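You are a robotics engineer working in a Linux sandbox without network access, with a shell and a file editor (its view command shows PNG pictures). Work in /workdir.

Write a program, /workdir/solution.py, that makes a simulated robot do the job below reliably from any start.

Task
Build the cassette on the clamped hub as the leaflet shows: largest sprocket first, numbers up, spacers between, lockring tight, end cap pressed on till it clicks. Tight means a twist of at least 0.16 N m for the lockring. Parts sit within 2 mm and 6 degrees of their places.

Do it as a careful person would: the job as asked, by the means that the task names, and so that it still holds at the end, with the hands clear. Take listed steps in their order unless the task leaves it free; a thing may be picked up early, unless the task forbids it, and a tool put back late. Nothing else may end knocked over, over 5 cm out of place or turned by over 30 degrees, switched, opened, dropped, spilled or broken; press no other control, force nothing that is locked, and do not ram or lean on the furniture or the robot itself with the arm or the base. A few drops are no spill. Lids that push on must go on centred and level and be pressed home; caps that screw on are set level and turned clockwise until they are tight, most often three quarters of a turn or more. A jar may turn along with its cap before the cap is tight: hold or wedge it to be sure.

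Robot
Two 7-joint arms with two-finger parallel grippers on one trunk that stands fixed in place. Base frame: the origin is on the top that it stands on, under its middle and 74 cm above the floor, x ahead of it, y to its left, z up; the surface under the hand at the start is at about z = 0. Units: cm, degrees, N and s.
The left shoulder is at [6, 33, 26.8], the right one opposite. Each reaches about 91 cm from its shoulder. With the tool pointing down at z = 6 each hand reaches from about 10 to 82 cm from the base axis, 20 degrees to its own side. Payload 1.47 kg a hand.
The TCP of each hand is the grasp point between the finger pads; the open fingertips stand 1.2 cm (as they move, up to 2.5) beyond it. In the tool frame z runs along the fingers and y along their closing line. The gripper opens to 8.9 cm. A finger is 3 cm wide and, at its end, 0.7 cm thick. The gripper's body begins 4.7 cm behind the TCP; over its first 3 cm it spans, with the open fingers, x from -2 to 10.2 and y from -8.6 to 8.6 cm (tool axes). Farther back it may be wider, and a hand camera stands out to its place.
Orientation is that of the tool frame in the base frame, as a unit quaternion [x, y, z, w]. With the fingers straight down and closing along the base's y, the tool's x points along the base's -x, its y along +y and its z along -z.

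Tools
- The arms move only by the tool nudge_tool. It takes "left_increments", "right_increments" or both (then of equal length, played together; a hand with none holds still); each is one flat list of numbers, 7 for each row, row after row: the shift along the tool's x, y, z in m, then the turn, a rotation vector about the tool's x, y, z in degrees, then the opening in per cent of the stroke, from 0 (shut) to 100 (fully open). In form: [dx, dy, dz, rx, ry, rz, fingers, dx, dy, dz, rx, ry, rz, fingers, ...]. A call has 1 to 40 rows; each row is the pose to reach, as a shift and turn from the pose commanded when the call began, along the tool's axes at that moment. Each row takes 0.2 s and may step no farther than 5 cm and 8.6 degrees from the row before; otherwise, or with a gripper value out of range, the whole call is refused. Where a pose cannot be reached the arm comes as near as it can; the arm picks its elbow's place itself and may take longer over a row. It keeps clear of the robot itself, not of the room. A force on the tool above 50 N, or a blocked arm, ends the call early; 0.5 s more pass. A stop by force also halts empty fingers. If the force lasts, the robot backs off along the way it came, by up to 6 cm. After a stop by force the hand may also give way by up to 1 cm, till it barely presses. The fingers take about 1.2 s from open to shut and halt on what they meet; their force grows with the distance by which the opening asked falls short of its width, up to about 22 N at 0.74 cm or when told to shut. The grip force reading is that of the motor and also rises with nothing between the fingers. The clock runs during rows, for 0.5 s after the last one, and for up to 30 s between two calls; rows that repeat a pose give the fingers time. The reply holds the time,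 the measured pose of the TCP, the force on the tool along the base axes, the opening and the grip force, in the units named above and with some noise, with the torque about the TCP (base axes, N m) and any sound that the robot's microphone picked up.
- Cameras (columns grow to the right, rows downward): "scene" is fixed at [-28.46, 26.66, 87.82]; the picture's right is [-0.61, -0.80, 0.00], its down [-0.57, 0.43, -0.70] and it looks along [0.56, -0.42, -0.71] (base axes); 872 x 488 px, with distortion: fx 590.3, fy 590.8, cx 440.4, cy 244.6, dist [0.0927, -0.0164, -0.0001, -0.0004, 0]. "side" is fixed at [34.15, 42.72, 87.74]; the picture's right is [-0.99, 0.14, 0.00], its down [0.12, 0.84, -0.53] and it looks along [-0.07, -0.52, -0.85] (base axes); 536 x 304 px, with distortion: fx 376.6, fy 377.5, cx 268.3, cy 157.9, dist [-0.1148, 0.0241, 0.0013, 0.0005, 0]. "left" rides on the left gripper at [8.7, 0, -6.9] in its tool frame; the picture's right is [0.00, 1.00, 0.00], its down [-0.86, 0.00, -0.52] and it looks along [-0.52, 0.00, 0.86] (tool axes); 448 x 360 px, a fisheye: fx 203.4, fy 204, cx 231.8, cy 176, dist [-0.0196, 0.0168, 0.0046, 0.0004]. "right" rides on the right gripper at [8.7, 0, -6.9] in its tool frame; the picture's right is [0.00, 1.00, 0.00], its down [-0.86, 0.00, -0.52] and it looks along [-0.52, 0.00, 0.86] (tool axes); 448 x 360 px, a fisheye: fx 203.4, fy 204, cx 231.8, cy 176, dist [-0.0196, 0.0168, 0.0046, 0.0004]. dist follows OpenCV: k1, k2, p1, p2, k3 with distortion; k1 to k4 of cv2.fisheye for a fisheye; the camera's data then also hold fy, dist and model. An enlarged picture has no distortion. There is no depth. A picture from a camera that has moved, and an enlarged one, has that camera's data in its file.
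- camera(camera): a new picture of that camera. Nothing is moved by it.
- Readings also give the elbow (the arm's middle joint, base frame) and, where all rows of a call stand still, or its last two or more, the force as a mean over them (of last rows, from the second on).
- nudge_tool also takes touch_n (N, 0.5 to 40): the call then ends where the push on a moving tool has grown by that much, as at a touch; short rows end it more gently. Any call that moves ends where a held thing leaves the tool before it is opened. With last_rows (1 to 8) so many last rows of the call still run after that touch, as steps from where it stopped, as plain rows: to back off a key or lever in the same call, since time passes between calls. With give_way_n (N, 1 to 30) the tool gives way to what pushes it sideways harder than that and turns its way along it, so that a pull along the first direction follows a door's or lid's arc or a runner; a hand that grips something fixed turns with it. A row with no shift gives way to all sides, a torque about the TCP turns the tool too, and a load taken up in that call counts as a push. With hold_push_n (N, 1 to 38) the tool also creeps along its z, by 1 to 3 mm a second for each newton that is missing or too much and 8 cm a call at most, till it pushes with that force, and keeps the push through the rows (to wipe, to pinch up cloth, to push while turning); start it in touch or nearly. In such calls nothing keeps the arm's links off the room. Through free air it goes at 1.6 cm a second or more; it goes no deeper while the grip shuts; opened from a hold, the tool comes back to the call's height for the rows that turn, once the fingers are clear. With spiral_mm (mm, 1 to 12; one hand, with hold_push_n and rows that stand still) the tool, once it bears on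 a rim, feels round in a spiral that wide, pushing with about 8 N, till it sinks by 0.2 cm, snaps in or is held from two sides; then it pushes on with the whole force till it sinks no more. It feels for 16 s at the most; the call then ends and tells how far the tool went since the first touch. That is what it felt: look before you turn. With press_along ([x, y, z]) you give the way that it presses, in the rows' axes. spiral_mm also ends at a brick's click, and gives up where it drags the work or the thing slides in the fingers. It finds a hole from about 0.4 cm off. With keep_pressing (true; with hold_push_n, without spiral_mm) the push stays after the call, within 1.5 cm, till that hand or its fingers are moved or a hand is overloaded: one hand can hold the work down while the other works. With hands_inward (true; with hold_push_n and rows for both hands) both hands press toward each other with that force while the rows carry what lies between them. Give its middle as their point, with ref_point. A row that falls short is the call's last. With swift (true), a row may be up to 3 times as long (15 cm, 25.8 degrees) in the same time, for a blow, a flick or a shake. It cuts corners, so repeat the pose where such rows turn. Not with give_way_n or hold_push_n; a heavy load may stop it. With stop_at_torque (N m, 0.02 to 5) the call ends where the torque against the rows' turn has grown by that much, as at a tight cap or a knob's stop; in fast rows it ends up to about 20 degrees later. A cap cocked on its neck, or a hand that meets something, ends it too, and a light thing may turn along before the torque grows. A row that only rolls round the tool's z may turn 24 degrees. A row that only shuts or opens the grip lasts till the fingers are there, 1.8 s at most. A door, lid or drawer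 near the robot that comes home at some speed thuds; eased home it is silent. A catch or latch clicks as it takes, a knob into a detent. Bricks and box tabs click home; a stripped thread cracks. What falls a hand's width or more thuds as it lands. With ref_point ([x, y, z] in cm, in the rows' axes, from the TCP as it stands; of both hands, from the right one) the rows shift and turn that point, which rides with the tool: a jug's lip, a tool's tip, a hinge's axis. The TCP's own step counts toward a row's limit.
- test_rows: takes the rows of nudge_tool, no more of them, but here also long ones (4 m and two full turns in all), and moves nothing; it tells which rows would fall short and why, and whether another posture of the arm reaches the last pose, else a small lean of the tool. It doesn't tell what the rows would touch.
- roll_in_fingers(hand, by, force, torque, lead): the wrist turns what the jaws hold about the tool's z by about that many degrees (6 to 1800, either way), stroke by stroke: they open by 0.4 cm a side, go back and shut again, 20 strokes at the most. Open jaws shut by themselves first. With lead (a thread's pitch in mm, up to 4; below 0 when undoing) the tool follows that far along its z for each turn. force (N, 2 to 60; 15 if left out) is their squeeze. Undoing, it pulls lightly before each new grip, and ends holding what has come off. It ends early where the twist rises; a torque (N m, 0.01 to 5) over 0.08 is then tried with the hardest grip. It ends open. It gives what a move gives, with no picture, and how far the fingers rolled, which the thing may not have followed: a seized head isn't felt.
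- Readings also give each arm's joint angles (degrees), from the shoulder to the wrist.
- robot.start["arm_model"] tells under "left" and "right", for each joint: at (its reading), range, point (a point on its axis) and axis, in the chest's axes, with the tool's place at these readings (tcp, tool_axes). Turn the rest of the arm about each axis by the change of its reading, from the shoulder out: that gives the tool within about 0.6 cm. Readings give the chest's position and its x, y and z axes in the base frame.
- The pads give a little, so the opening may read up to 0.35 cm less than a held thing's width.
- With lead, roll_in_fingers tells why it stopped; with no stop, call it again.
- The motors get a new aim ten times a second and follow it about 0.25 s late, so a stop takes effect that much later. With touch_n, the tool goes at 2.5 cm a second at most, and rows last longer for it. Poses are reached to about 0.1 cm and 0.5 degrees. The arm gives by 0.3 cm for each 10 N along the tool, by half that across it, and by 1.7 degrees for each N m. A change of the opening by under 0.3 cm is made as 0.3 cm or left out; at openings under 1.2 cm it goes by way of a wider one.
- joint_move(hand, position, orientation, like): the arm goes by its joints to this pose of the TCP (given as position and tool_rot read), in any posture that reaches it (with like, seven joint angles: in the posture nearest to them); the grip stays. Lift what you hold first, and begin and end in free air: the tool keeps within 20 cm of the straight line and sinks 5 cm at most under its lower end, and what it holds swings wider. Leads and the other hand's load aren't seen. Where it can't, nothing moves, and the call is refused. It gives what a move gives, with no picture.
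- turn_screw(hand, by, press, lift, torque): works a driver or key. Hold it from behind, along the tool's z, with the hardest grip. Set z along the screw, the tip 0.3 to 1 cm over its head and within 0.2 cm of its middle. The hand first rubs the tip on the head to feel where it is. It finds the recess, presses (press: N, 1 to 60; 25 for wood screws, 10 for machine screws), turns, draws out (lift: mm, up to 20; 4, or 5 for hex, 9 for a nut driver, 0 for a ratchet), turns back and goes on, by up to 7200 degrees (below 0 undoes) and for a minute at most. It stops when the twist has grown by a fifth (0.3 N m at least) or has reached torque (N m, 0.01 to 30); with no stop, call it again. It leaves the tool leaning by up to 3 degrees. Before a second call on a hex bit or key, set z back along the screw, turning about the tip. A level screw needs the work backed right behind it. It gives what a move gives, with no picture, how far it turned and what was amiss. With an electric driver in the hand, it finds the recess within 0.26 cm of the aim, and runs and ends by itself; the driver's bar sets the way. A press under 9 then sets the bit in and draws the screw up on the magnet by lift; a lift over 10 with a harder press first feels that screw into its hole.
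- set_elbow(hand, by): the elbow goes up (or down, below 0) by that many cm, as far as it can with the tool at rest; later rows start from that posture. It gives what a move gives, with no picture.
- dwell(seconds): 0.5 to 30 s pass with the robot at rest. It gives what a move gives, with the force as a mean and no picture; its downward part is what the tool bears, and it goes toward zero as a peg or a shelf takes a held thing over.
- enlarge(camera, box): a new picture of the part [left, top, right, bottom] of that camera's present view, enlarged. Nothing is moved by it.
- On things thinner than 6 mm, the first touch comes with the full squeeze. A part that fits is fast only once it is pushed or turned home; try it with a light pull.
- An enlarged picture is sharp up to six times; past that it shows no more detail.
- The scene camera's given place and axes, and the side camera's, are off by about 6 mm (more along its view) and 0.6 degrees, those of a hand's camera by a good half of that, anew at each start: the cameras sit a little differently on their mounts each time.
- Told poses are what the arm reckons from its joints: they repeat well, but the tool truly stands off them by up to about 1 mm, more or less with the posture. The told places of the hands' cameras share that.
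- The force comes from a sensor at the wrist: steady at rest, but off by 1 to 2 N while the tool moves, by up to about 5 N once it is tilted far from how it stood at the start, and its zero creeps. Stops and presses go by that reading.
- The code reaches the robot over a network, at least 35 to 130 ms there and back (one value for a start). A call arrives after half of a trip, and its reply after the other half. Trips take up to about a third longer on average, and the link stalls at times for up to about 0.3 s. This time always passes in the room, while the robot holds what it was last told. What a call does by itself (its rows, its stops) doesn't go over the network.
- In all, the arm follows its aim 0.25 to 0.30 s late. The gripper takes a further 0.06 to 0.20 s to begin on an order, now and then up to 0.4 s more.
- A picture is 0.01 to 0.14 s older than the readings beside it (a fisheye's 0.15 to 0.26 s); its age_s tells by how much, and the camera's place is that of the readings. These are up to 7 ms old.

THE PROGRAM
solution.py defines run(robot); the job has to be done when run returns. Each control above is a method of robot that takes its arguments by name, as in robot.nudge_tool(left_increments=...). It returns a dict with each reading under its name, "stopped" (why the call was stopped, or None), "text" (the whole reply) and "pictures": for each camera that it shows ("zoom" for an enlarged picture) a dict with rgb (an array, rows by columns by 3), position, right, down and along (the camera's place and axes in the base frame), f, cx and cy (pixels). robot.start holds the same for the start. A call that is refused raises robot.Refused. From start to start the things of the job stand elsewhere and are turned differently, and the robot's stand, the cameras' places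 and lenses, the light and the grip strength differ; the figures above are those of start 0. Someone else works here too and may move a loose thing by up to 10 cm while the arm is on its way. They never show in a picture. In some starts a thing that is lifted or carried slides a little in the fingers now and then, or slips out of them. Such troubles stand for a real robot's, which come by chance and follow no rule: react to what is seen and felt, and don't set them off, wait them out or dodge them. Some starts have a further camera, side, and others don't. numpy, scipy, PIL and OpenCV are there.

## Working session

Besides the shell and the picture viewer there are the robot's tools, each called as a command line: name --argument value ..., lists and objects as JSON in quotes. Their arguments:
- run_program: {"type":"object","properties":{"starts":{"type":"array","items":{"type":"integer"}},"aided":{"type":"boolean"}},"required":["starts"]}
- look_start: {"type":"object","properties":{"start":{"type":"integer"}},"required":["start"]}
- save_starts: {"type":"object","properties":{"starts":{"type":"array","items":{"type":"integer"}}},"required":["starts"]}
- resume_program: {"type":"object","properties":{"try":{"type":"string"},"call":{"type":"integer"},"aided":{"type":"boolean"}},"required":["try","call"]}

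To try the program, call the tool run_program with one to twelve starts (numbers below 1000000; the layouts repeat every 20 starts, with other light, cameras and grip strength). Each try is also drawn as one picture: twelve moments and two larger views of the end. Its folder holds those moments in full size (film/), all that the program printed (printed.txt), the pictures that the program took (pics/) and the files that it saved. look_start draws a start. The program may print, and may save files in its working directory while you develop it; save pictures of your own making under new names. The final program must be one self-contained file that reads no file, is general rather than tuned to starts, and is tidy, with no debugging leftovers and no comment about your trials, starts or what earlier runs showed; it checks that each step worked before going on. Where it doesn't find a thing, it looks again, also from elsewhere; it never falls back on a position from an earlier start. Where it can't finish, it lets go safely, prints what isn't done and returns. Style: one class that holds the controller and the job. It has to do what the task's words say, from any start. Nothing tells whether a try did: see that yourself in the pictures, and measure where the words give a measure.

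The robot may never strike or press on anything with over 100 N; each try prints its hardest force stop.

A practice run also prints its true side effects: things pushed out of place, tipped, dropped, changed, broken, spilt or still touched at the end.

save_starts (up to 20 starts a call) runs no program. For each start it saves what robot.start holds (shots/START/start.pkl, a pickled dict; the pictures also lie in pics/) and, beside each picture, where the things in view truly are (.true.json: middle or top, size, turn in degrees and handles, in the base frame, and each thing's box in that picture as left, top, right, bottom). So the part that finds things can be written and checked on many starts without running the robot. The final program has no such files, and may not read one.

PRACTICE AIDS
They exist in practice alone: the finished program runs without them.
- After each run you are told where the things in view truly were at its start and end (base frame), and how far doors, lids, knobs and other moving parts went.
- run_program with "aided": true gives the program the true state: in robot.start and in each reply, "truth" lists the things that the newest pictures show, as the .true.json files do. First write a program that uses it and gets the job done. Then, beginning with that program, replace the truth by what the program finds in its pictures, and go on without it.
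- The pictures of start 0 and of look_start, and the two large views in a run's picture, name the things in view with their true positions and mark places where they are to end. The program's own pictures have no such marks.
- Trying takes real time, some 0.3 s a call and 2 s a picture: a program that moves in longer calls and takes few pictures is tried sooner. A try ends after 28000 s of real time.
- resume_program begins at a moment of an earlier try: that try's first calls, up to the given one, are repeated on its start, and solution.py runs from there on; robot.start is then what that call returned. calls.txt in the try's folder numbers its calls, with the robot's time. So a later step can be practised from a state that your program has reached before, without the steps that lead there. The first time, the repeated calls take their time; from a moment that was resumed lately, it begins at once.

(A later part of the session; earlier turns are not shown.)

```bash
cd /workdir; cat src/p0_head.py src/p0b_parts.py src/p1_util.py src/p1b_shapes.py src/p2_init.py src/p3_arm.py
```

```text
"""Builds a nine-speed cassette on a clamped hub.

Sprockets are pinched by their faces and fed onto the splines from the side while the other hand's camera watches
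from above. Spacers, lockring and end cap are taken by their rims and lined up with the carrying hand's own camera.
Lengths are in cm and angles in degrees; a pose is a pair (position, rotation matrix) in the base frame.
"""
from contextlib import suppress
from functools import partial
from itertools import islice

import cv2
import numpy as np
from scipy.optimize import least_squares, linear_sum_assignment
from scipy.spatial.transform import Rotation

HANDS = ("left", "right")
OTHER = {"left": "right", "right": "left"}
UP, LEVEL, ORIGIN = np.array([0.0, 0.0, 1.0]), np.eye(3), np.zeros(3)
STROKE, NO_LOAD = 8.9, np.zeros((0, 4))

# The right arm with all joints at zero, from the foot of its column; the left arm is its mirror image.
FOOT = np.array([6.0, -33.0, 0.0])
JOINT_POINTS = [(0, 0, 26.8), (0, 0, 26.8), (0, 0, 56.1), (5.25, 0, 56.1), (-2.5, 0, 90.35), (-2.5, 0, 90.35),
                (-10.1, 0, 100.05)]
JOINT_AXES = [(0, 0, 1), (0, 1, 0)] * 3 + [(0, 0, 1)]
JOINT_RANGE = np.array([(-175, 175), (-116, 118), (-175, 175), (-3, 181), (-175, 175), (-95, 178), (-175, 175)], float)
ZERO_TCP = (-10.1, 0, 115.03)
ZERO_TOOL = np.diag([-1.0, -1.0, 1.0])
REST = np.array([-35, -40, 0, 115, 0, 105, 0], float)
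CAMERA_PLACE = np.array([8.7, 0.0, -6.9])
CAMERA_AXES = np.array([[0, 1, 0], [-0.8555, 0, -0.5178], [-0.5178, 0, 0.8555]]).T

# Balls that wrap the robot: (link, x, y, z, radius) for an arm, (x, y, z, radius) for a gripper and the mast.
ARM_BALLS = np.array([
    (1, 0, 0, 21, 5.3), (1, 0, -1, 27, 5.8),
    (2, 0, 8.5, 26.8, 5.6), (2, 0, 9, 33, 5.2), (2, 0, 6, 39.5, 5.2), (2, 0, 0.5, 42.5, 5.2), (3, 0, 0, 49, 4.9),
    (3, 5.25, 0.5, 56.1, 5.2), (4, 5.25, -8, 56.1, 5), (4, 1, -8.5, 61.5, 4.8), (4, -2.5, -6, 67, 4.8),
    (4, -2.5, -0.5, 69, 4.8), (5, -2.5, 0, 75, 4.4), (5, -2.5, -2, 81, 4.4), (5, -2.5, -7, 84.5, 4.2),
    (5, -2.5, -7, 90.35, 4.4), (6, -2.5, 0.5, 90.35, 4.5), (6, -10.1, 0, 89, 4.5), (6, -10.1, 0, 95, 4.3)])
GRIPPER_BALLS = np.array([(0, 0, -15.5, 4.3), (0, 0, -11.5, 4.4), (0, 2.2, -7.6, 3.3), (0, -2.2, -7.6, 3.3),
                          (9.1, 0, -8.2, 2.1), (5.5, 0, -10.5, 1.2), (-4.2, 0, -10, 2.7)])
COLUMNS = [(np.array([6.0, y, 8.5]), UP, 6.4, 8.5) for y in (33, -33)]
MAST_BALLS = np.array([(0, 0, 2, 4.8), (3.5, 0, 8.5, 3.2), (-1, 0, 8.5, 3.4), (-8, 0, 8.5, 3.4), (-18, 0, 74, 5),
                       (-19, 0, 82, 7), (-15, 0, 90, 9)] + [(1.24 - 0.26 * z, 0, z, 2.8) for z in range(13, 70, 4)])

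# The plates in their order: teeth (0 for the spoke guard) and outer radius.
PLATES = [(0, 7.1)] + [(n, 0.635 / np.sin(np.pi / n) + 0.22) for n in (32, 28, 25, 22, 20, 18, 16, 14, 12)]
PLATE_THICK, SPLINE_PITCH, FIRST_SMALL = 0.18, 40, 6
FEED_BEARINGS, FEED_DEPTH, TWISTS = range(50, 101, 10), 13.8, (0, 0, 1.5, -1.5, 3, -3)
RACK_HALF, RACK_TOP, SLOT_FLOOR, SLOT_PITCH = (11.55, 5.65), 2.0, 0.6, 4.83
SPACER_RADIUS, SPACER_BORE, SPACER_THICK, PEG_RADIUS, PEG_TOP = 2.07, 1.8, 0.255, 1.72, 2.85
FLANGE_RADIUS, FLANGE_TOP, SHOULDER_TOP, BODY_TOP, AXLE_TOP = 3.1, 10.3, 10.8, 14.6, 16.2

# Mixes of the logarithms of red, green and blue.
GREY = np.array([1, 1, 1], np.float32) / 3
BLUE = np.array([-1, 0, 1], np.float32)
RED = np.array([1, -0.5, -0.5], np.float32)
EITHER = np.array([GREY, BLUE])

# The round parts: outer radius, radius of the hole that shows, height of the wall that shows, the mix of colours in
# which they look dark, the height of their top where they are kept, and how far under it the fingertips go.
ROUND = {"pegged spacer": (SPACER_RADIUS, SPACER_BORE, SPACER_THICK, GREY, PEG_TOP, 0.75),
         "spacer": (SPACER_RADIUS, SPACER_BORE, SPACER_THICK, GREY, SPACER_THICK, 0.5),
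         "lockring": (1.87, 1.17, 0.9, -RED, 1.4, 1.0),
         "end cap": (0.95, 0, 2.0, GREY, 2.0, 1.35)}
SPACER_BIAS = np.array([0.02, 0.03, 0])
LOCKRING_SET, LOCKRING_TIGHT, CAP_HOME = 15.9, 15.3, 16.7


def unit(v):
    return np.asarray(v, float) / np.linalg.norm(v, axis=-1, keepdims=True)


def heading(angle):
    """Level unit vectors at these angles from the base's x axis."""
    a = np.radians(angle)
    return np.stack([np.cos(a), np.sin(a), 0 * a], -1)


def turn(axis, angle):
    return Rotation.from_rotvec(np.asarray(axis, float) * angle, degrees=True).as_matrix()


def tool_frame(along, closing):
    """The tool's axes for fingers that point this way and close along that line."""
    return np.column_stack([np.cross(closing, along), closing, along])


def upright(bearing):
    """The tool's axes with the fingers straight down and the camera toward this bearing."""
    return tool_frame(-UP, np.cross(heading(bearing), UP))


def bearing_of(v):
    return np.degrees(np.arctan2(v[1], v[0]))


def wrap(angle, period):
    return (angle + period / 2) % period - period / 2


def finger_reach(width):
    """How far the fingertips stand beyond the TCP at this opening."""
    return np.sqrt(30.25 - (width / 2 - 0.89) ** 2) - 2.99


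def share_of(found):
    return found[-1]


def level(xy, z):
    return np.array([xy[0], xy[1], z], float)


def drum_gap(centres, radii, drums):
    """The least gap between each set of balls and cylinders given as (middle, axis, radius, half height)."""
    gap = np.full(len(centres), np.inf)
    for middle, axis, radius, half in drums:
        along = (centres - middle) @ axis
        across = np.sqrt(np.maximum(((centres - middle) ** 2).sum(2) - along ** 2, 0))
        away = np.hypot(np.maximum(np.abs(along) - half, 0), np.maximum(across - radius, 0))
        gap = np.minimum(gap, (away - radii).min(1))
    return gap


def seat(k):
    """The height of a plate's middle on the hub."""
    return SHOULDER_TOP + (k - 1) * (PLATE_THICK + SPACER_THICK) + PLATE_THICK / 2 if k else FLANGE_TOP + 0.125



def rim_width(k):
    """A sprocket's width between two flat fingers that each bear on two teeth."""
    return 2 * PLATES[k][1] * np.cos(np.pi / PLATES[k][0])
def outline(points):
    """A closed line as short strokes. Each stroke has the darker side on its left, seen from above."""
    return np.stack([points, np.roll(points, -1, 0)], 1)


def circle(middle, radius, count=48):
    return outline(middle + radius * heading(np.arange(count) * 360 / count))


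def sample(image, pixels):
    flat = np.asarray(pixels, np.float32).reshape(-1, 2)
    rows = -(-len(flat) // 4096)
    grid = np.resize(flat, (rows, 4096, 2)) if rows > 1 else flat[None]
    values = cv2.remap(image, grid, None, cv2.INTER_LINEAR, borderValue=(np.nan,) * 4)
    return values.reshape(-1, *image.shape[2:])[:len(flat)].reshape(pixels.shape[:-1] + image.shape[2:])


def bore_shape():
    """A sprocket's splined bore, with a notch along x."""
    corners = [(-20, 1.623), (-9.7, 1.648), (-9.4, 1.774), (-3, 1.752), (3, 1.752), (9.4, 1.774), (9.7, 1.648)]
    angles, radii = np.transpose([(a + k, r) for k in range(0, 360, SPLINE_PITCH) for a, r in corners])
    return outline(heading(angles) * radii[:, None])


def rim_shape(k):
    """The outer edge of a plate, with a gap between two teeth along y."""
    teeth, radius = PLATES[k]
    if not teeth:
        return circle(np.zeros(3), radius, 120)
    steps, drops = (0, 0.2, 0.3, 0.41, 0.59, 0.7, 0.8), (0.58, 0.48, 0.3, 0.03, 0.03, 0.3, 0.48)
    angles = 90 + 360 * (np.arange(teeth)[:, None] + steps).ravel() / teeth
    return outline(heading(angles) * (radius - np.tile(drops, teeth))[:, None])


def polygon(corners, pieces):
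    return outline(np.vstack([np.linspace(a, b, pieces, endpoint=False) for a, b in outline(np.asarray(corners))]))


def plate_shape(k):
    """All edges of a plate, each with the metal on its left."""
    teeth, radius = PLATES[k]
    if teeth:
        radii = np.array([2.31, radius - 1.2, radius - 1.17, radius - 1.2, 2.31])[:, None]
        holes = [bore_shape()] + [polygon(radii * heading(a + np.array([-9.6, -9.6, 0, 9.6, 9.6])), 3)
                                  for a in range(0, 360, SPLINE_PITCH) if teeth >= 20]
    else:
        holes = [circle(np.zeros(3), 2.04)] + [circle(4.7 * heading(a), 0.45, 12) for a in range(0, 360, 30)]
    return np.vstack([rim_shape(k)] + [hole[:, ::-1] for hole in holes])


def flanks(shape, eye):
    """Which strokes of a level shape top a wall that faces the eye."""
    return (np.cross(shape[:, 1] - shape[:, 0], UP) * (eye - shape.mean(1))).sum(1) > 0


def silhouette(shape, height, eye):
    """The outline of a body whose upper face is this shape."""
    return shape - flanks(shape, eye)[:, None, None] * UP * height


def plate_edges(k, eye):
    """The edges of a plate's near face, and those of its far face that show."""
    shape, toward = plate_shape(k), UP * np.sign(eye[2]) * PLATE_THICK / 2
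    return np.vstack([shape + toward, shape[flanks(shape, eye)] - toward])


def round_edges(name, eye):
    """The outline of a round part about the middle of its top."""
    radius, bore, wall = ROUND[name][:3]
    rings = [circle(ORIGIN, radius)] + [circle(ORIGIN, bore)[:, ::-1]] * (name == "spacer")
    return silhouette(np.vstack(rings), wall, eye)



def grid(half, step):
    ticks = np.arange(-half, half + step / 2, step)
    return np.stack([*np.meshgrid(ticks, ticks, indexing="ij"), np.zeros((len(ticks),) * 2)], -1)


class CassetteBuilder:
    def __init__(self, robot):
        self.robot = robot
        self.reading = robot.start
        self.rng = np.random.default_rng(1)
        self.aim = {hand: self.pose(hand) for hand in HANDS}
        self.opening = {hand: STROKE for hand in HANDS}
        self.load = {hand: NO_LOAD for hand in HANDS}
        self.source = {}
        self.heard = ""
        self.mount = {hand: np.zeros(6) for hand in HANDS}
        self.wide = []
        self.searches = 0
        self.hub = None
        self.axis = {}
        self.phase = 0.0
        self.racked = {}
        self.spacers = []
        self.carried = None
        self.stacked = {}
        self.placed = set()
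        self.boxes = self.room(np.array([26.0, 0, 0]), clutter=17)

    def log(self, *items):  #DBG
        print(f"[{self.reading['t']:.0f}]", *[np.round(i, 2).tolist() if isinstance(i, (np.ndarray, float, np.floating)) else i for i in items], file=open("log.txt", "a"))  #DBG

    @staticmethod
    def room(hub, clutter=3.0):
        """Boxes round the bench top, the leaflets that lean behind the hub, the wall and the kits to both sides."""
        lean, square = turn([0, 1, 0], 33), np.eye(3)
        return [(hub + [0, 0, -40], square, np.array([150, 150, 40])),
                (hub + [10, 0, 0], square, np.array([26, 150, clutter])),
                (hub + [14, 0, 0] + lean @ [10, 0, 15], lean, np.array([10, 150, 15])),
                (hub + [41, 0, 50], square, np.array([8, 150, 60])),
                (hub + [3, -49, 0], square, np.array([10, 14, 11])),
                (hub + [3, 50, 0], square, np.array([10, 14, 8]))]

    def drums(self):
        """Cylinders round the hub, its stack and the racked plates: (middle, axis, radius, half height)."""
        drums = [(p, axes[:, 2], PLATES[k][1], 0.1) for k, (p, axes) in self.racked.items() if k != self.carried]
        if self.hub is not None:
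            drums += [(level(self.hub, 8.0), UP, 1.8, 8.0), (level(self.hub, 5.5), UP, 7.1 if self.stacked else 3.3, 5.5)]
            drums += [(level(self.hub, 12.0), UP, 4.5, 0.8)] * (len(self.stacked) > 6)
        return drums

    # ------------------------------------------------------------------ arm model and planning

    @staticmethod
    def mirrored(hand, points):
        return (np.asarray(points, float) + FOOT) * [1, -1 if hand == "left" else 1, 1]

    def chain(self, hand, q):
        """Rotation and shift of every link, and the joints' axes at zero, for a batch of postures."""
        points = self.mirrored(hand, JOINT_POINTS)
        axes = np.array(JOINT_AXES, float) * [1, 1, -1 if hand == "left" else 1]
        cross = np.cross(np.eye(3), axes[:, None])
        a = np.radians(np.atleast_2d(q))[..., None, None]
        own = np.eye(3) + np.sin(a) * cross + (1 - np.cos(a)) * (cross @ cross)
        own_shift = points[..., None] - own @ points[..., None]
        rot, shift = np.tile(np.eye(3), (len(a), 8, 1, 1)), np.zeros((len(a), 8, 3))
        for j in range(7):
            shift[:, j + 1] = shift[:, j] + (rot[:, j] @ own_shift[:, j])[..., 0]
            rot[:, j + 1] = rot[:, j] @ own[:, j]
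        return rot, shift, points, axes

    def forward(self, hand, q):
        rot, shift, _, _ = self.chain(hand, q)
        return rot[:, 7] @ self.mirrored(hand, ZERO_TCP) + shift[:, 7], rot[:, 7] @ ZERO_TOOL

    def inverse(self, hand, p, axes, q, steps):
        """Damped least squares from a batch of postures; gives the postures and which of them reach their pose."""
        for _ in range(steps):
            rot, shift, points, hinges = self.chain(hand, q)
            tcp = rot[:, 7] @ self.mirrored(hand, ZERO_TCP) + shift[:, 7]
            twist = Rotation.from_matrix(axes @ ZERO_TOOL @ rot[:, 7].transpose(0, 2, 1)).as_rotvec()
            error = np.hstack([(p - tcp) / 30, twist])
            if np.abs(error).max() < 1e-5:
                break
            hinge = (rot[:, :7] @ hinges[..., None])[..., 0]
            lever = tcp[:, None] - (rot[:, :7] @ points[..., None])[..., 0] - shift[:, :7]
            jac = np.concatenate([np.cross(hinge, lever) / 30, hinge], 2)
            dq = np.degrees(jac @ np.linalg.solve(jac.transpose(0, 2, 1) @ jac + 1e-3 * np.eye(6), error[..., None]))
            q = q + dq[..., 0] / np.maximum(1, np.abs(dq).max(1) / 30)
            q = np.clip(q, JOINT_RANGE[:, 0] + 4, JOINT_RANGE[:, 1] - 4)
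        return q, np.abs(error).max(1) < 1e-3

    def balls(self, hand, q, width=None):
        """Centres, radii and links of the balls round an arm; link 8 stands for the fingers and their load."""
        width = self.opening[hand] if width is None else width
        half, tip = width / 2, finger_reach(width)
        knuckles = [(0, s * (3.9 + 0.72 * half), -4.3 - 0.5 * half, 1.5) for s in (1, -1)]
        fingers = [(0, s * (half + y), tip - z, 1.55) for s in (1, -1) for y, z in ((1, 4.3), (0.4, 1.4))]
        tool = np.vstack([GRIPPER_BALLS, knuckles, fingers, self.load[hand]])
        link = np.r_[ARM_BALLS[:, 0], [7] * (len(GRIPPER_BALLS) + 2), [8] * (4 + len(self.load[hand]))].astype(int)
        centres = np.vstack([self.mirrored(hand, ARM_BALLS[:, 1:4]),
                             self.mirrored(hand, ZERO_TCP) + tool[:, :3] @ ZERO_TOOL])
        rot, shift, _, _ = self.chain(hand, q)
        moved = (rot[:, np.minimum(link, 7)] @ centres[..., None])[..., 0] + shift[:, np.minimum(link, 7)]
        return moved, np.r_[ARM_BALLS[:, 4], tool[:, 3]], link

    def clearance(self, hand, q, width=None, at_work=False, other=None):
        """The least gap round the arm in each posture. At work, the fingers may come close to the parts."""
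        centres, radii, link = self.balls(hand, q, width)
        theirs, their_radii, _ = self.balls(OTHER[hand], self.joints(OTHER[hand]) if other is None else other)
        fixed = np.vstack([MAST_BALLS, np.c_[theirs[0], their_radii]])
        c, r = centres[:, link >= 2], radii[link >= 2]
        apart = (c ** 2).sum(2)[..., None] + (fixed[:, :3] ** 2).sum(1) - 2 * c @ fixed[:, :3].T
        gap = (np.sqrt(np.maximum(apart, 0)) - r[:, None] - fixed[:, 3]).min((1, 2))
        i, j = np.nonzero(np.minimum(link, 7) - link[:, None] >= 3)
        gap = np.minimum(gap, (np.linalg.norm(centres[:, i] - centres[:, j], axis=2) - radii[i] - radii[j]).min(1) - 1)
        gap = np.minimum(gap, centres[:, link >= 7, 0].min(1) + 15)
        gap = np.minimum(gap, drum_gap(centres[:, link >= 3], radii[link >= 3], COLUMNS))
        if at_work:
            c, r = c[:, link[link >= 2] < 8], r[link[link >= 2] < 8]
        for middle, axes, half in self.boxes:
            out = np.abs((c - middle) @ axes) - half
            away = np.linalg.norm(np.maximum(out, 0), axis=2) + np.minimum(out.max(2), 0)
            gap = np.minimum(gap, (away - r).min(1))
        return np.minimum(gap, drum_gap(c, r, self.drums()))

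    def stations(self, hand, tracks, seeds, width=None, other=None):
        """Postures from which the tool can follow the poses of a track: track, posture and cost of each."""
        index = np.repeat(np.arange(len(tracks)), seeds)
        q = self.rng.uniform([-120, -70, -120, 40, -170, 0, -170], [120, 90, 120, 170, 170, 150, 170], (len(index), 7))
        q[::seeds] = self.joints(hand)
        first, cost = q, np.zeros((len(index), 3))
        for k in range(len(tracks[0])):
            p, axes = (np.array([track[k][n] for track in tracks])[index] for n in (0, 1))
            new, fine = self.inverse(hand, p, axes, q, 10 if k else 40)
            first = first if k else new
            swing = np.abs(new - q).max(1) * (k > 0)
            fine &= swing < 50
            index, first, q, cost, swing = index[fine], first[fine], new[fine], cost[fine], swing[fine]
            if not len(q):
                break
            gap = self.clearance(hand, q, width, k > 0, other)
            room = np.minimum(q - JOINT_RANGE[:, 0], JOINT_RANGE[:, 1] - q).min(1)
            cost = np.maximum(cost, np.c_[60 * (3 - gap), 10 * (20 - room), 5 * (swing - 20)])
            index, first, q, cost = (a[(gap > 0.3) & (room > (6 if k else 13))] for a in (index, first, q, cost))
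            if not len(q):
                break
        return index, first, cost.sum(1)

    @staticmethod
    def between(q0, q1, step=3):
        return q0 + np.linspace(0, 1, int(np.abs(q1 - q0).max() / step) + 2)[:, None] * (q1 - q0)

    def route(self, hand, start, goal, margin, detour):
        """Postures that lead from start to goal on straight joint paths, found by growing two random trees."""
        need = np.minimum(margin, self.clearance(hand, [start, goal]) - 0.2)

        def free(a, b):
            for step in (12, 3):
                q = self.between(a, b, step)
                near = [n + np.abs(q - end).max(1) / 15 for n, end in zip(need, (start, goal))]
                if (self.clearance(hand, q) < np.minimum(margin, np.minimum(*near))).any():
                    return False
            return True

        def samples(count, spread):
            q = start + self.rng.uniform(0, 1, (count, 1)) * (goal - start) + self.rng.normal(0, 1, (count, 7)) * spread
            return np.clip(q, JOINT_RANGE[:, 0] + 18, JOINT_RANGE[:, 1] - 18)

        if not detour and free(start, goal):
            return [goal]
        vias = samples(400, self.rng.uniform(6, 40, (400, 1)))
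        vias = vias[self.clearance(hand, vias) > margin]
        for via in vias[np.argsort(np.linalg.norm(vias - start, axis=1) + np.linalg.norm(vias - goal, axis=1))[:100]]:
            if free(start, via) and free(via, goal):
                return [via, goal]
        trees = [[[start]], [[goal]]]
        for n in range(1200):
            aim = samples(1, 25 + n / 20)[0]
            mine = min(trees[n % 2], key=lambda branch: np.linalg.norm(branch[-1] - aim))
            tip = mine[-1] + (aim - mine[-1]) * min(1, self.rng.uniform(8, 35) / np.abs(aim - mine[-1]).max())
            if not free(mine[-1], tip):
                continue
            trees[n % 2].append(mine + [tip])
            theirs = min(trees[1 - n % 2], key=lambda branch: np.linalg.norm(branch[-1] - tip))
            if free(tip, theirs[-1]):
                path = (mine + [tip] + theirs[::-1])[::-1 if n % 2 else 1]
                short, i = [], 0
                while i < len(path) - 1:
                    i = next(j for j in range(len(path) - 1, i, -1) if j == i + 1 or free(path[i], path[j]))
                    short.append(path[i])
                return short
        return None

    def hops(self, hand, q0, q1):
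        """Splits a straight joint path into pieces that joint_move follows as they are."""
        p = self.forward(hand, self.between(q0, q1))[0]
        straight = np.linspace(p[0], p[-1], len(p))
        if p[:, 2].min() > min(p[0, 2], p[-1, 2]) - 3.5 and np.linalg.norm(p - straight, axis=1).max() < 16:
            return [q1]
        return self.hops(hand, q0, (q0 + q1) / 2) + self.hops(hand, (q0 + q1) / 2, q1)
```

```bash
cd /workdir; cat src/p4_move.py src/p5_pic.py src/p6_fit.py
```

```text
    # ------------------------------------------------------------------ motion

    def joints(self, hand):
        return np.array(self.reading[hand + "_joint angles"], float)

    def pose(self, hand):
        return (np.array(self.reading[hand + "_position"], float),
                Rotation.from_quat(self.reading[hand + "_tool_rot"]).as_matrix())

    def width(self, hand):
        return self.reading[hand + "_gripper_width"]

    def force(self, hand):
        return np.array(self.reading[hand + "_ft_force"], float)

    def take_in(self, hand, reply, goal=None):
        """Keeps the readings of a move, checks that a held part is still there and tells whether the goal was met."""
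        self.reading = reply
        self.heard += "".join(line for line in reply["text"].splitlines() if line.startswith("heard"))
        arrived = goal is not None and not reply["stopped"] and "out of reach" not in reply["text"]
        self.aim[hand] = goal if arrived else self.pose(hand)
        if not self.opening[hand] and (self.width(hand) < 0.04 or "left the tool" in (reply["stopped"] or "")):
            self.opening[hand], self.load[hand] = 1.6, NO_LOAD
            self.log('LOST', hand, self.pose(hand)[0], self.width(hand), reply['stopped'], self.heard[-30:])  #DBG
            raise RuntimeError(f"the {hand} hand has lost its part")
        return arrived

    def hop(self, hand, q):
        """One straight move of the joints, made only if its way is free; tells whether the arm got to that posture."""
        gaps = self.clearance(hand, self.between(self.joints(hand), q))
        if gaps.min() < min(0.2, gaps[0] - 0.3):
            self.log('hop not free', gaps.min())  #DBG
            return False
        p, axes = (a[0] for a in self.forward(hand, q))
        try:
            reply = self.robot.joint_move(hand=hand, position=p.tolist(), like=q.tolist(),
                                          orientation=Rotation.from_matrix(axes).as_quat().tolist())
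        except self.robot.Refused as e:
            self.log('REFUSED', hand, q, str(e)[:200])  #DBG
            return False
        self.log('jm', hand, p, q, 'dq', np.abs(np.array(reply[hand + '_joint angles']) - q).max(), reply['stopped'])  #DBG
        if not self.take_in(hand, reply, (p, axes)):
            raise RuntimeError(f"the {hand} arm met something on its way")
        planned, real = self.balls(hand, [q, self.joints(hand)])[0]
        return np.linalg.norm(planned - real, axis=1).max() < 4

    def travel(self, hand, goal):
        """Takes the arm to a posture through free air; tells whether it got there."""
        for margin, detour in ((3.5, False), (2.5, False), (3.0, True), (2.0, True), (1.5, True)):
            way = [self.joints(hand)] + (self.route(hand, self.joints(hand), goal, margin, detour) or [])
            if len(way) > 1 and all(self.hop(hand, q) for a, b in zip(way, way[1:]) for q in self.hops(hand, a, b)):
                return True
        return False

    def go(self, hand, tracks, extra=0.0):
        """Takes the arm to the start of the track that suits it best, and tells which track that is."""
        for seeds, bound in ((20, 250), (3000 // len(tracks), np.inf)):
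            index, first, cost = self.stations(hand, tracks, min(seeds, 300))
            cost = np.where(cost < bound, cost + np.broadcast_to(extra, len(tracks))[index], np.inf)
            cost += 0.5 * np.linalg.norm(first - self.joints(hand), axis=1)
            for _ in range(5):
                if not np.isfinite(cost).any():
                    break
                best = np.argmin(cost)
                track = tracks[index[best]]
                if self.travel(hand, first[best]) and self.can_follow(hand, track):
                    self.glide(hand, track[:1], rest=0)
                    return index[best]
                self.log('station fails', hand, first[best], cost[best])  #DBG
                cost[np.abs(first - first[best]).max(1) < 25] = np.inf
        raise RuntimeError(f"the {hand} arm cannot get to its work")

    def costs(self, hand, tracks, width, seeds=12):
        """How awkward each track is for an arm while the other one is parked."""
        costs = np.full(len(tracks), np.inf)
        index, _, cost = self.stations(hand, tracks, seeds, width, REST)
        np.minimum.at(costs, index, cost)
        return costs

    def send(self, tracks, opening, extra=0.0):
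        """Sends the better placed hand to one of the tracks; gives both. Extra costs may differ by hand."""
        extra = extra if isinstance(extra, dict) else dict.fromkeys(HANDS, extra)
        for seeds in (12, 60):
            costs = {hand: (self.costs(hand, tracks, opening, seeds) + extra[hand]).min() for hand in HANDS}
            if min(costs.values()) < 300:
                break
        self.log('send', {h: round(min(v, 9999)) for h, v in costs.items()})  #DBG
        for hand in sorted(HANDS, key=costs.get):
            self.park(OTHER[hand])
            self.grip(hand, opening)
            with suppress(RuntimeError):
                return hand, self.go(hand, tracks, extra[hand])
        raise RuntimeError("neither arm can get to its work")

    def park(self, hand):
        goal = np.r_[REST[:6], np.clip(self.joints(hand)[6], -120, 120)]
        if np.abs(self.joints(hand) - goal)[:6].max() > 8 and not self.travel(hand, goal):
            raise RuntimeError(f"the {hand} arm finds no free way back")

    def rows(self, hand, poses):
        p0, axes0 = self.aim[hand]
        rows = [np.r_[(p - p0) @ axes0 / 100, Rotation.from_matrix(axes0.T @ axes).as_rotvec(degrees=True),
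                      np.clip(100 * self.opening[hand] / STROKE, 0, 100)] for p, axes in poses]
        return {hand + "_increments": np.ravel(rows).tolist()}

    def can_follow(self, hand, poses):
        text = "" if len(poses) < 2 else self.robot.test_rows(**self.rows(hand, poses))["text"]
        if "short" in text: self.log('test rows', text[:400])  #DBG
        return "short" not in text

    def glide(self, hand, poses, opening=None, step=3.5, spin=7.0, rest=1, **options):
        """Moves the tool straight through these poses; tells whether it got to the last one."""
        if opening is not None:
            self.opening[hand] = opening
        way = [self.aim[hand]]
        for p, axes in poses:
            last_p, last_axes = way[-1]
            twist = Rotation.from_matrix(axes @ last_axes.T).as_rotvec(degrees=True)
            count = int(max(1, np.ceil(np.linalg.norm(p - last_p) / step), np.ceil(np.linalg.norm(twist) / spin)))
            way += [(last_p + (p - last_p) * t, turn(twist, t) @ last_axes) for t in np.arange(1, count + 1) / count]
        way = way[1:] + way[-1:] * rest
        for n in range(0, len(way), 40):
            reply = self.robot.nudge_tool(**self.rows(hand, way[n:n + 40]), **options)
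            self.log('glide', hand, way[-1][0], 'err', np.array(reply[hand + '_position']) - way[-1][0], 'w', reply[hand + '_gripper_width'], 'F', reply[hand + '_ft_force'], (reply['stopped'] or '')[:70], [l for l in reply['text'].split('\n') if 'reach' in l or 'heard' in l])  #DBG
            if not self.take_in(hand, reply, None if "hold_push_n" in options else way[n:n + 40][-1]):
                passed = np.argmin([np.linalg.norm(p - self.aim[hand][0]) for p, _ in way])
                only_brushed = "left the tool" in (reply["stopped"] or "")
                return only_brushed and self.glide(hand, way[passed:], rest=0, **options)
        return True

    def shift(self, hand, by, **options):
        p, axes = self.aim[hand]
        return self.glide(hand, [(p + by, axes)], **options)

    def grip(self, hand, opening):
        self.shift(hand, np.zeros(3), opening=opening, rest=0)


    def let_go(self, hand, opening):
        self.grip(hand, opening)
        self.load[hand] = NO_LOAD
        self.source.pop(hand, None)

    def pick(self, hand, track, least, most):
        """Follows a track (view, approach, grasp, lift, away) and takes a part whose width lies between two limits."""
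        opening = self.opening[hand]
        self.glide(hand, track[1:2])
        (grasp, axes), unloaded = track[2], self.force(hand)[2]
        self.glide(hand, track[2:3], touch_n=5)
        if np.linalg.norm(self.pose(hand)[0] - grasp) > 0.4:
            raise RuntimeError("the fingers met something on their way to the part")
        self.grip(hand, 0)
        if not least < self.width(hand) < most:
            self.grip(hand, opening)
            raise RuntimeError("the fingers closed on something else")
        self.source[hand] = track, opening
        for lift in (grasp + UP, track[3][0]):
            self.glide(hand, [(lift, axes)], step=0.8, rest=2)
            if unloaded - self.force(hand)[2] > 3:
                self.glide(hand, [(grasp, axes)], step=0.5)
                self.let_go(hand, opening)
                raise RuntimeError("the part sticks in its holder")
        self.glide(hand, track[4:], step=1.5)

    def thread(self, hand, offset, place, axes, limit, force=6):
        """Lowers a point of a held part toward a place; where the part lands on a rim, feels round for the way in.

        Tells whether the point got below the height limit.
        """
        def is_on():
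            p, tool = self.pose(hand)
            self.log('thread', (p + tool @ offset) - place, limit - place[2])  #DBG
            return (p + tool @ offset)[2] < limit

        self.glide(hand, [(place - axes @ offset, axes)], step=0.2, touch_n=force)
        if not is_on():
            self.glide(hand, [self.aim[hand]], rest=2, hold_push_n=force, spiral_mm=3, press_along=(-axes[2]).tolist())
        return is_on()

    def put_back(self, hand):
        """Sets a held part down where it was taken from."""
        track, opening = self.source[hand]
        self.go(hand, [track[:1:-1]])
        self.glide(hand, track[3:1:-1], step=0.6, touch_n=5)
        self.let_go(hand, opening)
        self.glide(hand, track[1:2])

    def back_off(self, hand):
        """Draws a hand back along its fingers if it is near to anything."""
        if self.clearance(hand, self.joints(hand))[0] < 2:
            self.shift(hand, -6 * self.aim[hand][1][:, 2], step=1.5)
    # ------------------------------------------------------------------ pictures

    @staticmethod
    def camera_pose(eye, target, bearing):
        """The tool pose that puts a hand's camera at eye, aimed at target, with the fingers toward this bearing."""
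        along = unit(target - eye)
        right = unit(np.cross(heading(bearing), along))
        axes = np.column_stack([right, np.cross(along, right), along]) @ CAMERA_AXES.T
        return eye - axes @ CAMERA_PLACE, axes

    def look(self, hand, eye, target, bearings=range(0, 360, 20)):
        """Brings a hand's camera to eye, aimed at target; gives the bearing that it took."""
        bearings = list(bearings)
        return bearings[self.go(hand, [[self.camera_pose(eye, target, b)] for b in bearings])]

    def snap(self, hand, target, radius):
        """An enlarged picture of everything within this radius of the target."""
        lens = self.robot.start["pictures"][hand]
        p, axes = self.pose(hand)
        local = ((target - p) @ axes - CAMERA_PLACE) @ CAMERA_AXES
        off_axis = np.arctan2(np.hypot(*local[:2]), local[2])
        half = np.clip(lens["f"] * np.arctan(radius / np.linalg.norm(local)), 37, 150)
        middle = [lens["cx"], lens["cy"]] + lens["f"] * off_axis * unit(local[:2] + 1e-9)
        middle = np.clip(middle, half, np.array(lens["rgb"].shape[1::-1]) - half - 1)
        box = [int(v) for v in np.r_[middle - half, middle + half]]
        return self.develop(hand, self.robot.enlarge(camera=hand, box=box)["pictures"]["zoom"])

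    def wide_snap(self, hand, target, radius):
        """A picture for searching, with the hand's own fingers and body blanked out."""
        picture = self.snap(hand, target, radius)
        p, axes = self.pose(hand)
        half, tip = self.width(hand) / 2, finger_reach(self.width(hand))
        side = [(half - 0.2, tip + 0.2), (half + 1.1, tip + 0.2), (half - 0.2, tip - 5), (half + 3.5, tip - 6.5)]
        fingers = [[(x, s * y, z) for x in (-1.7, 1.7) for y, z in side] for s in (1, -1)]
        body = [(x, y, z) for x, z in ((2.8, -4.7), (-2, -4.7), (4.5, -8)) for y in (-12, 12)]
        for corners in fingers + [body]:
            pixels = self.project(picture, p + np.array(corners) @ axes.T).astype(np.int32)
            cv2.fillConvexPoly(picture["tone"], cv2.convexHull(pixels), (np.nan,) * 3)
        return picture

    def overview(self, eye, target, radius):
        """A picture for searching, taken by whichever hand gets to eye more easily."""
        hand, _ = self.send([[self.camera_pose(eye, target, b)] for b in range(0, 360, 20)], STROKE)
        return self.wide_snap(hand, target, radius)

    @staticmethod
    def develop(hand, shot):
        rgb = cv2.GaussianBlur(np.asarray(shot["rgb"], np.float32), (0, 0), 0.7)
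        axes = Rotation.from_matrix(np.column_stack([shot["right"], shot["down"], shot["along"]])).as_matrix()
        return {"hand": hand, "tone": np.log(rgb + 10), "place": np.array(shot["position"], float), "axes": axes,
                "f": shot["f"], "centre": np.array([shot["cx"], shot["cy"]], float)}

    def coarsened(self, picture, middle, grain):
        """The picture with pixels that are at least grain cm wide at this place."""
        scale = min(1, np.linalg.norm(self.eye(picture, middle)) / picture["f"] / grain)
        tone = cv2.resize(picture["tone"], None, fx=scale, fy=scale, interpolation=cv2.INTER_AREA)
        return {**picture, "tone": tone, "f": picture["f"] * scale, "centre": (picture["centre"] + 0.5) * scale - 0.5}

    def camera(self, picture, mount=None):
        """The place and axes of a picture's camera, with the error of its mount taken out."""
        mount = self.mount[picture["hand"]] if mount is None else mount
        return picture["place"] + picture["axes"] @ mount[:3], picture["axes"] @ turn(mount[3:], 1)

    def project(self, picture, points, mount=None):
        place, axes = self.camera(picture, mount)
        local = (points - place) @ axes
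        return local[..., :2] / np.maximum(local[..., 2:], 0.1) * picture["f"] + picture["centre"]

    def on_level(self, picture, pixel, z):
        """Where the sight line through a pixel meets the level z."""
        place, axes = self.camera(picture)
        ray = axes @ np.r_[(pixel - picture["centre"]) / picture["f"], 1]
        return place + ray * (z - place[2]) / ray[2]

    def plan_view(self, picture, middle, half, step):
        """The picture redrawn on the level through middle: the base-frame points of its cells and their tones."""
        points = middle + grid(half, step)
        return points, sample(picture["tone"], self.project(picture, points))

    @staticmethod
    def peaks(points, score, floor, apart):
        """The best-scoring points above floor, best first and no two of them nearer than apart."""
        score, found = np.nan_to_num(score, nan=-np.inf), []
        while score.max() > floor and len(found) < 20:
            found.append(points.reshape(-1, 3)[score.argmax()])
            score = np.where(np.linalg.norm(points - found[-1], axis=-1) < apart, -np.inf, score)
        return found

    def strokes(self, picture, shape):
        """The middles of a shape's strokes in a picture and the unit vectors across them, toward the lighter side."""
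        ends = self.project(picture, shape)
        run = unit(ends[..., 1, :] - ends[..., 0, :] + 1e-9)
        return ends.mean(-2), np.stack([-run[..., 1], run[..., 0]], -1)

    @staticmethod
    def contrast(picture, ahead, behind, mix):
        """The step in tone between two sets of pixels: signed for one mix, and by size for a pair of mixes."""
        step = np.nan_to_num(sample(picture["tone"], ahead) - sample(picture["tone"], behind)) @ np.transpose(mix)
        return step if np.ndim(mix) == 1 else np.linalg.norm(step, axis=-1)

    def support(self, picture, shapes, mix, blur=1.0):
        """How well the picture's edges back each of these shapes, from 0 to 1."""
        middles, across = self.strokes(picture, shapes)
        step = self.contrast(picture, middles + blur * across, middles - blur * across, mix)
        return np.tanh(step / 0.25).mean(-1)

    def fit(self, picture, model, guess, mix, reach=4.0, faint=0.06):
        """Draws a model, a function from numbers to strokes, onto the nearest edges within reach pixels.

        Gives the numbers and the share of the strokes that lie on an edge.
        """
        values = np.array(guess, float)
        for span in (reach, reach * 0.6, 2.0, 1.5, 1.5):
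            middles, across = self.strokes(picture, model(values))
            offsets = np.arange(-span - 0.5, span + 0.6, 0.25)
            line = middles[:, None] + offsets[:, None] * across[:, None]
            step = self.contrast(picture, line + 0.75 * across[:, None], line - 0.75 * across[:, None], mix)
            crest = (step[:, 1:-1] >= step[:, :-2]) & (step[:, 1:-1] > step[:, 2:])
            worth = crest * np.clip(step[:, 1:-1], 0, None) * np.exp(-0.5 * (offsets[1:-1] / span) ** 2)
            best, each = worth.argmax(1) + 1, np.arange(len(step))
            before, top, after = (step[each, best + k] for k in (-1, 0, 1))
            miss = offsets[best] + np.clip(0.125 * (after - before) / np.maximum(2 * top - before - after, 1e-6), -1, 1)
            seen = (worth.max(1) > 0) & (top > faint)
            jac = np.stack([((self.strokes(picture, model(values + 0.01 * e))[0] - middles) * across).sum(1) / 0.01
                            for e in np.eye(len(values))], 1)
            change = np.zeros(len(values))
            for scale in (span, span / 2, span / 4, 0.4):
                weight = seen * np.clip(top, 0, 0.3) / (1 + ((miss - jac @ change) / scale) ** 2) ** 2
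                normal = jac.T @ (jac * weight[:, None])
                change = np.linalg.solve(normal + 1e-3 * np.diag((jac ** 2).sum(0) + 1e-3), jac.T @ (weight * miss))
            values += change
        return values, float(np.mean(seen & (np.abs(miss - jac @ change) < 0.8)))

    def eye(self, picture, middle, axes=LEVEL):
        """Where a picture's camera stands, in the axes of a body."""
        return (self.camera(picture)[0] - middle) @ axes

    def locate(self, picture, shape, middle, axes, mix, half, swing=0, free=(0, 1, 2), reach=(8, 4)):
        """Finds a rigid shape within half cm and swing degrees of a pose: its middle, its axes and how well it fits.

        free lists what may change: 0 to 2 are shifts along the body's axes and 3 to 5 turns about them.
        """
        chosen = np.eye(6)[list(free)]

        def model(v):
            change = v @ chosen
            return (shape @ turn(change[3:], 5).T + change[:3]) @ axes.T + middle

        pixel = np.linalg.norm(self.eye(picture, middle)) / picture["f"]
        step = max(1.5 * pixel, half / 12)
        spots = grid(half, step).reshape(-1, 3)
        twists = np.linspace(-swing, swing, int(swing) + 1) / 5
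        sparse = slice(None, None, len(shape) // 200 + 1)
        scores = [self.support(picture, model(twist * chosen[:, 5])[sparse] + (spots @ axes.T)[:, None, None], mix,
                               step / pixel) for twist in twists]
        n, spot = np.unravel_index(np.argmax(scores), np.shape(scores))
        values = chosen @ np.r_[spots[spot], 0, 0, twists[n]]
        for span in reach:
            values, share = self.fit(picture, model, values, mix, span)
        change = values @ chosen
        return middle + axes @ change[:3], axes @ turn(change[3:], 5), share
```

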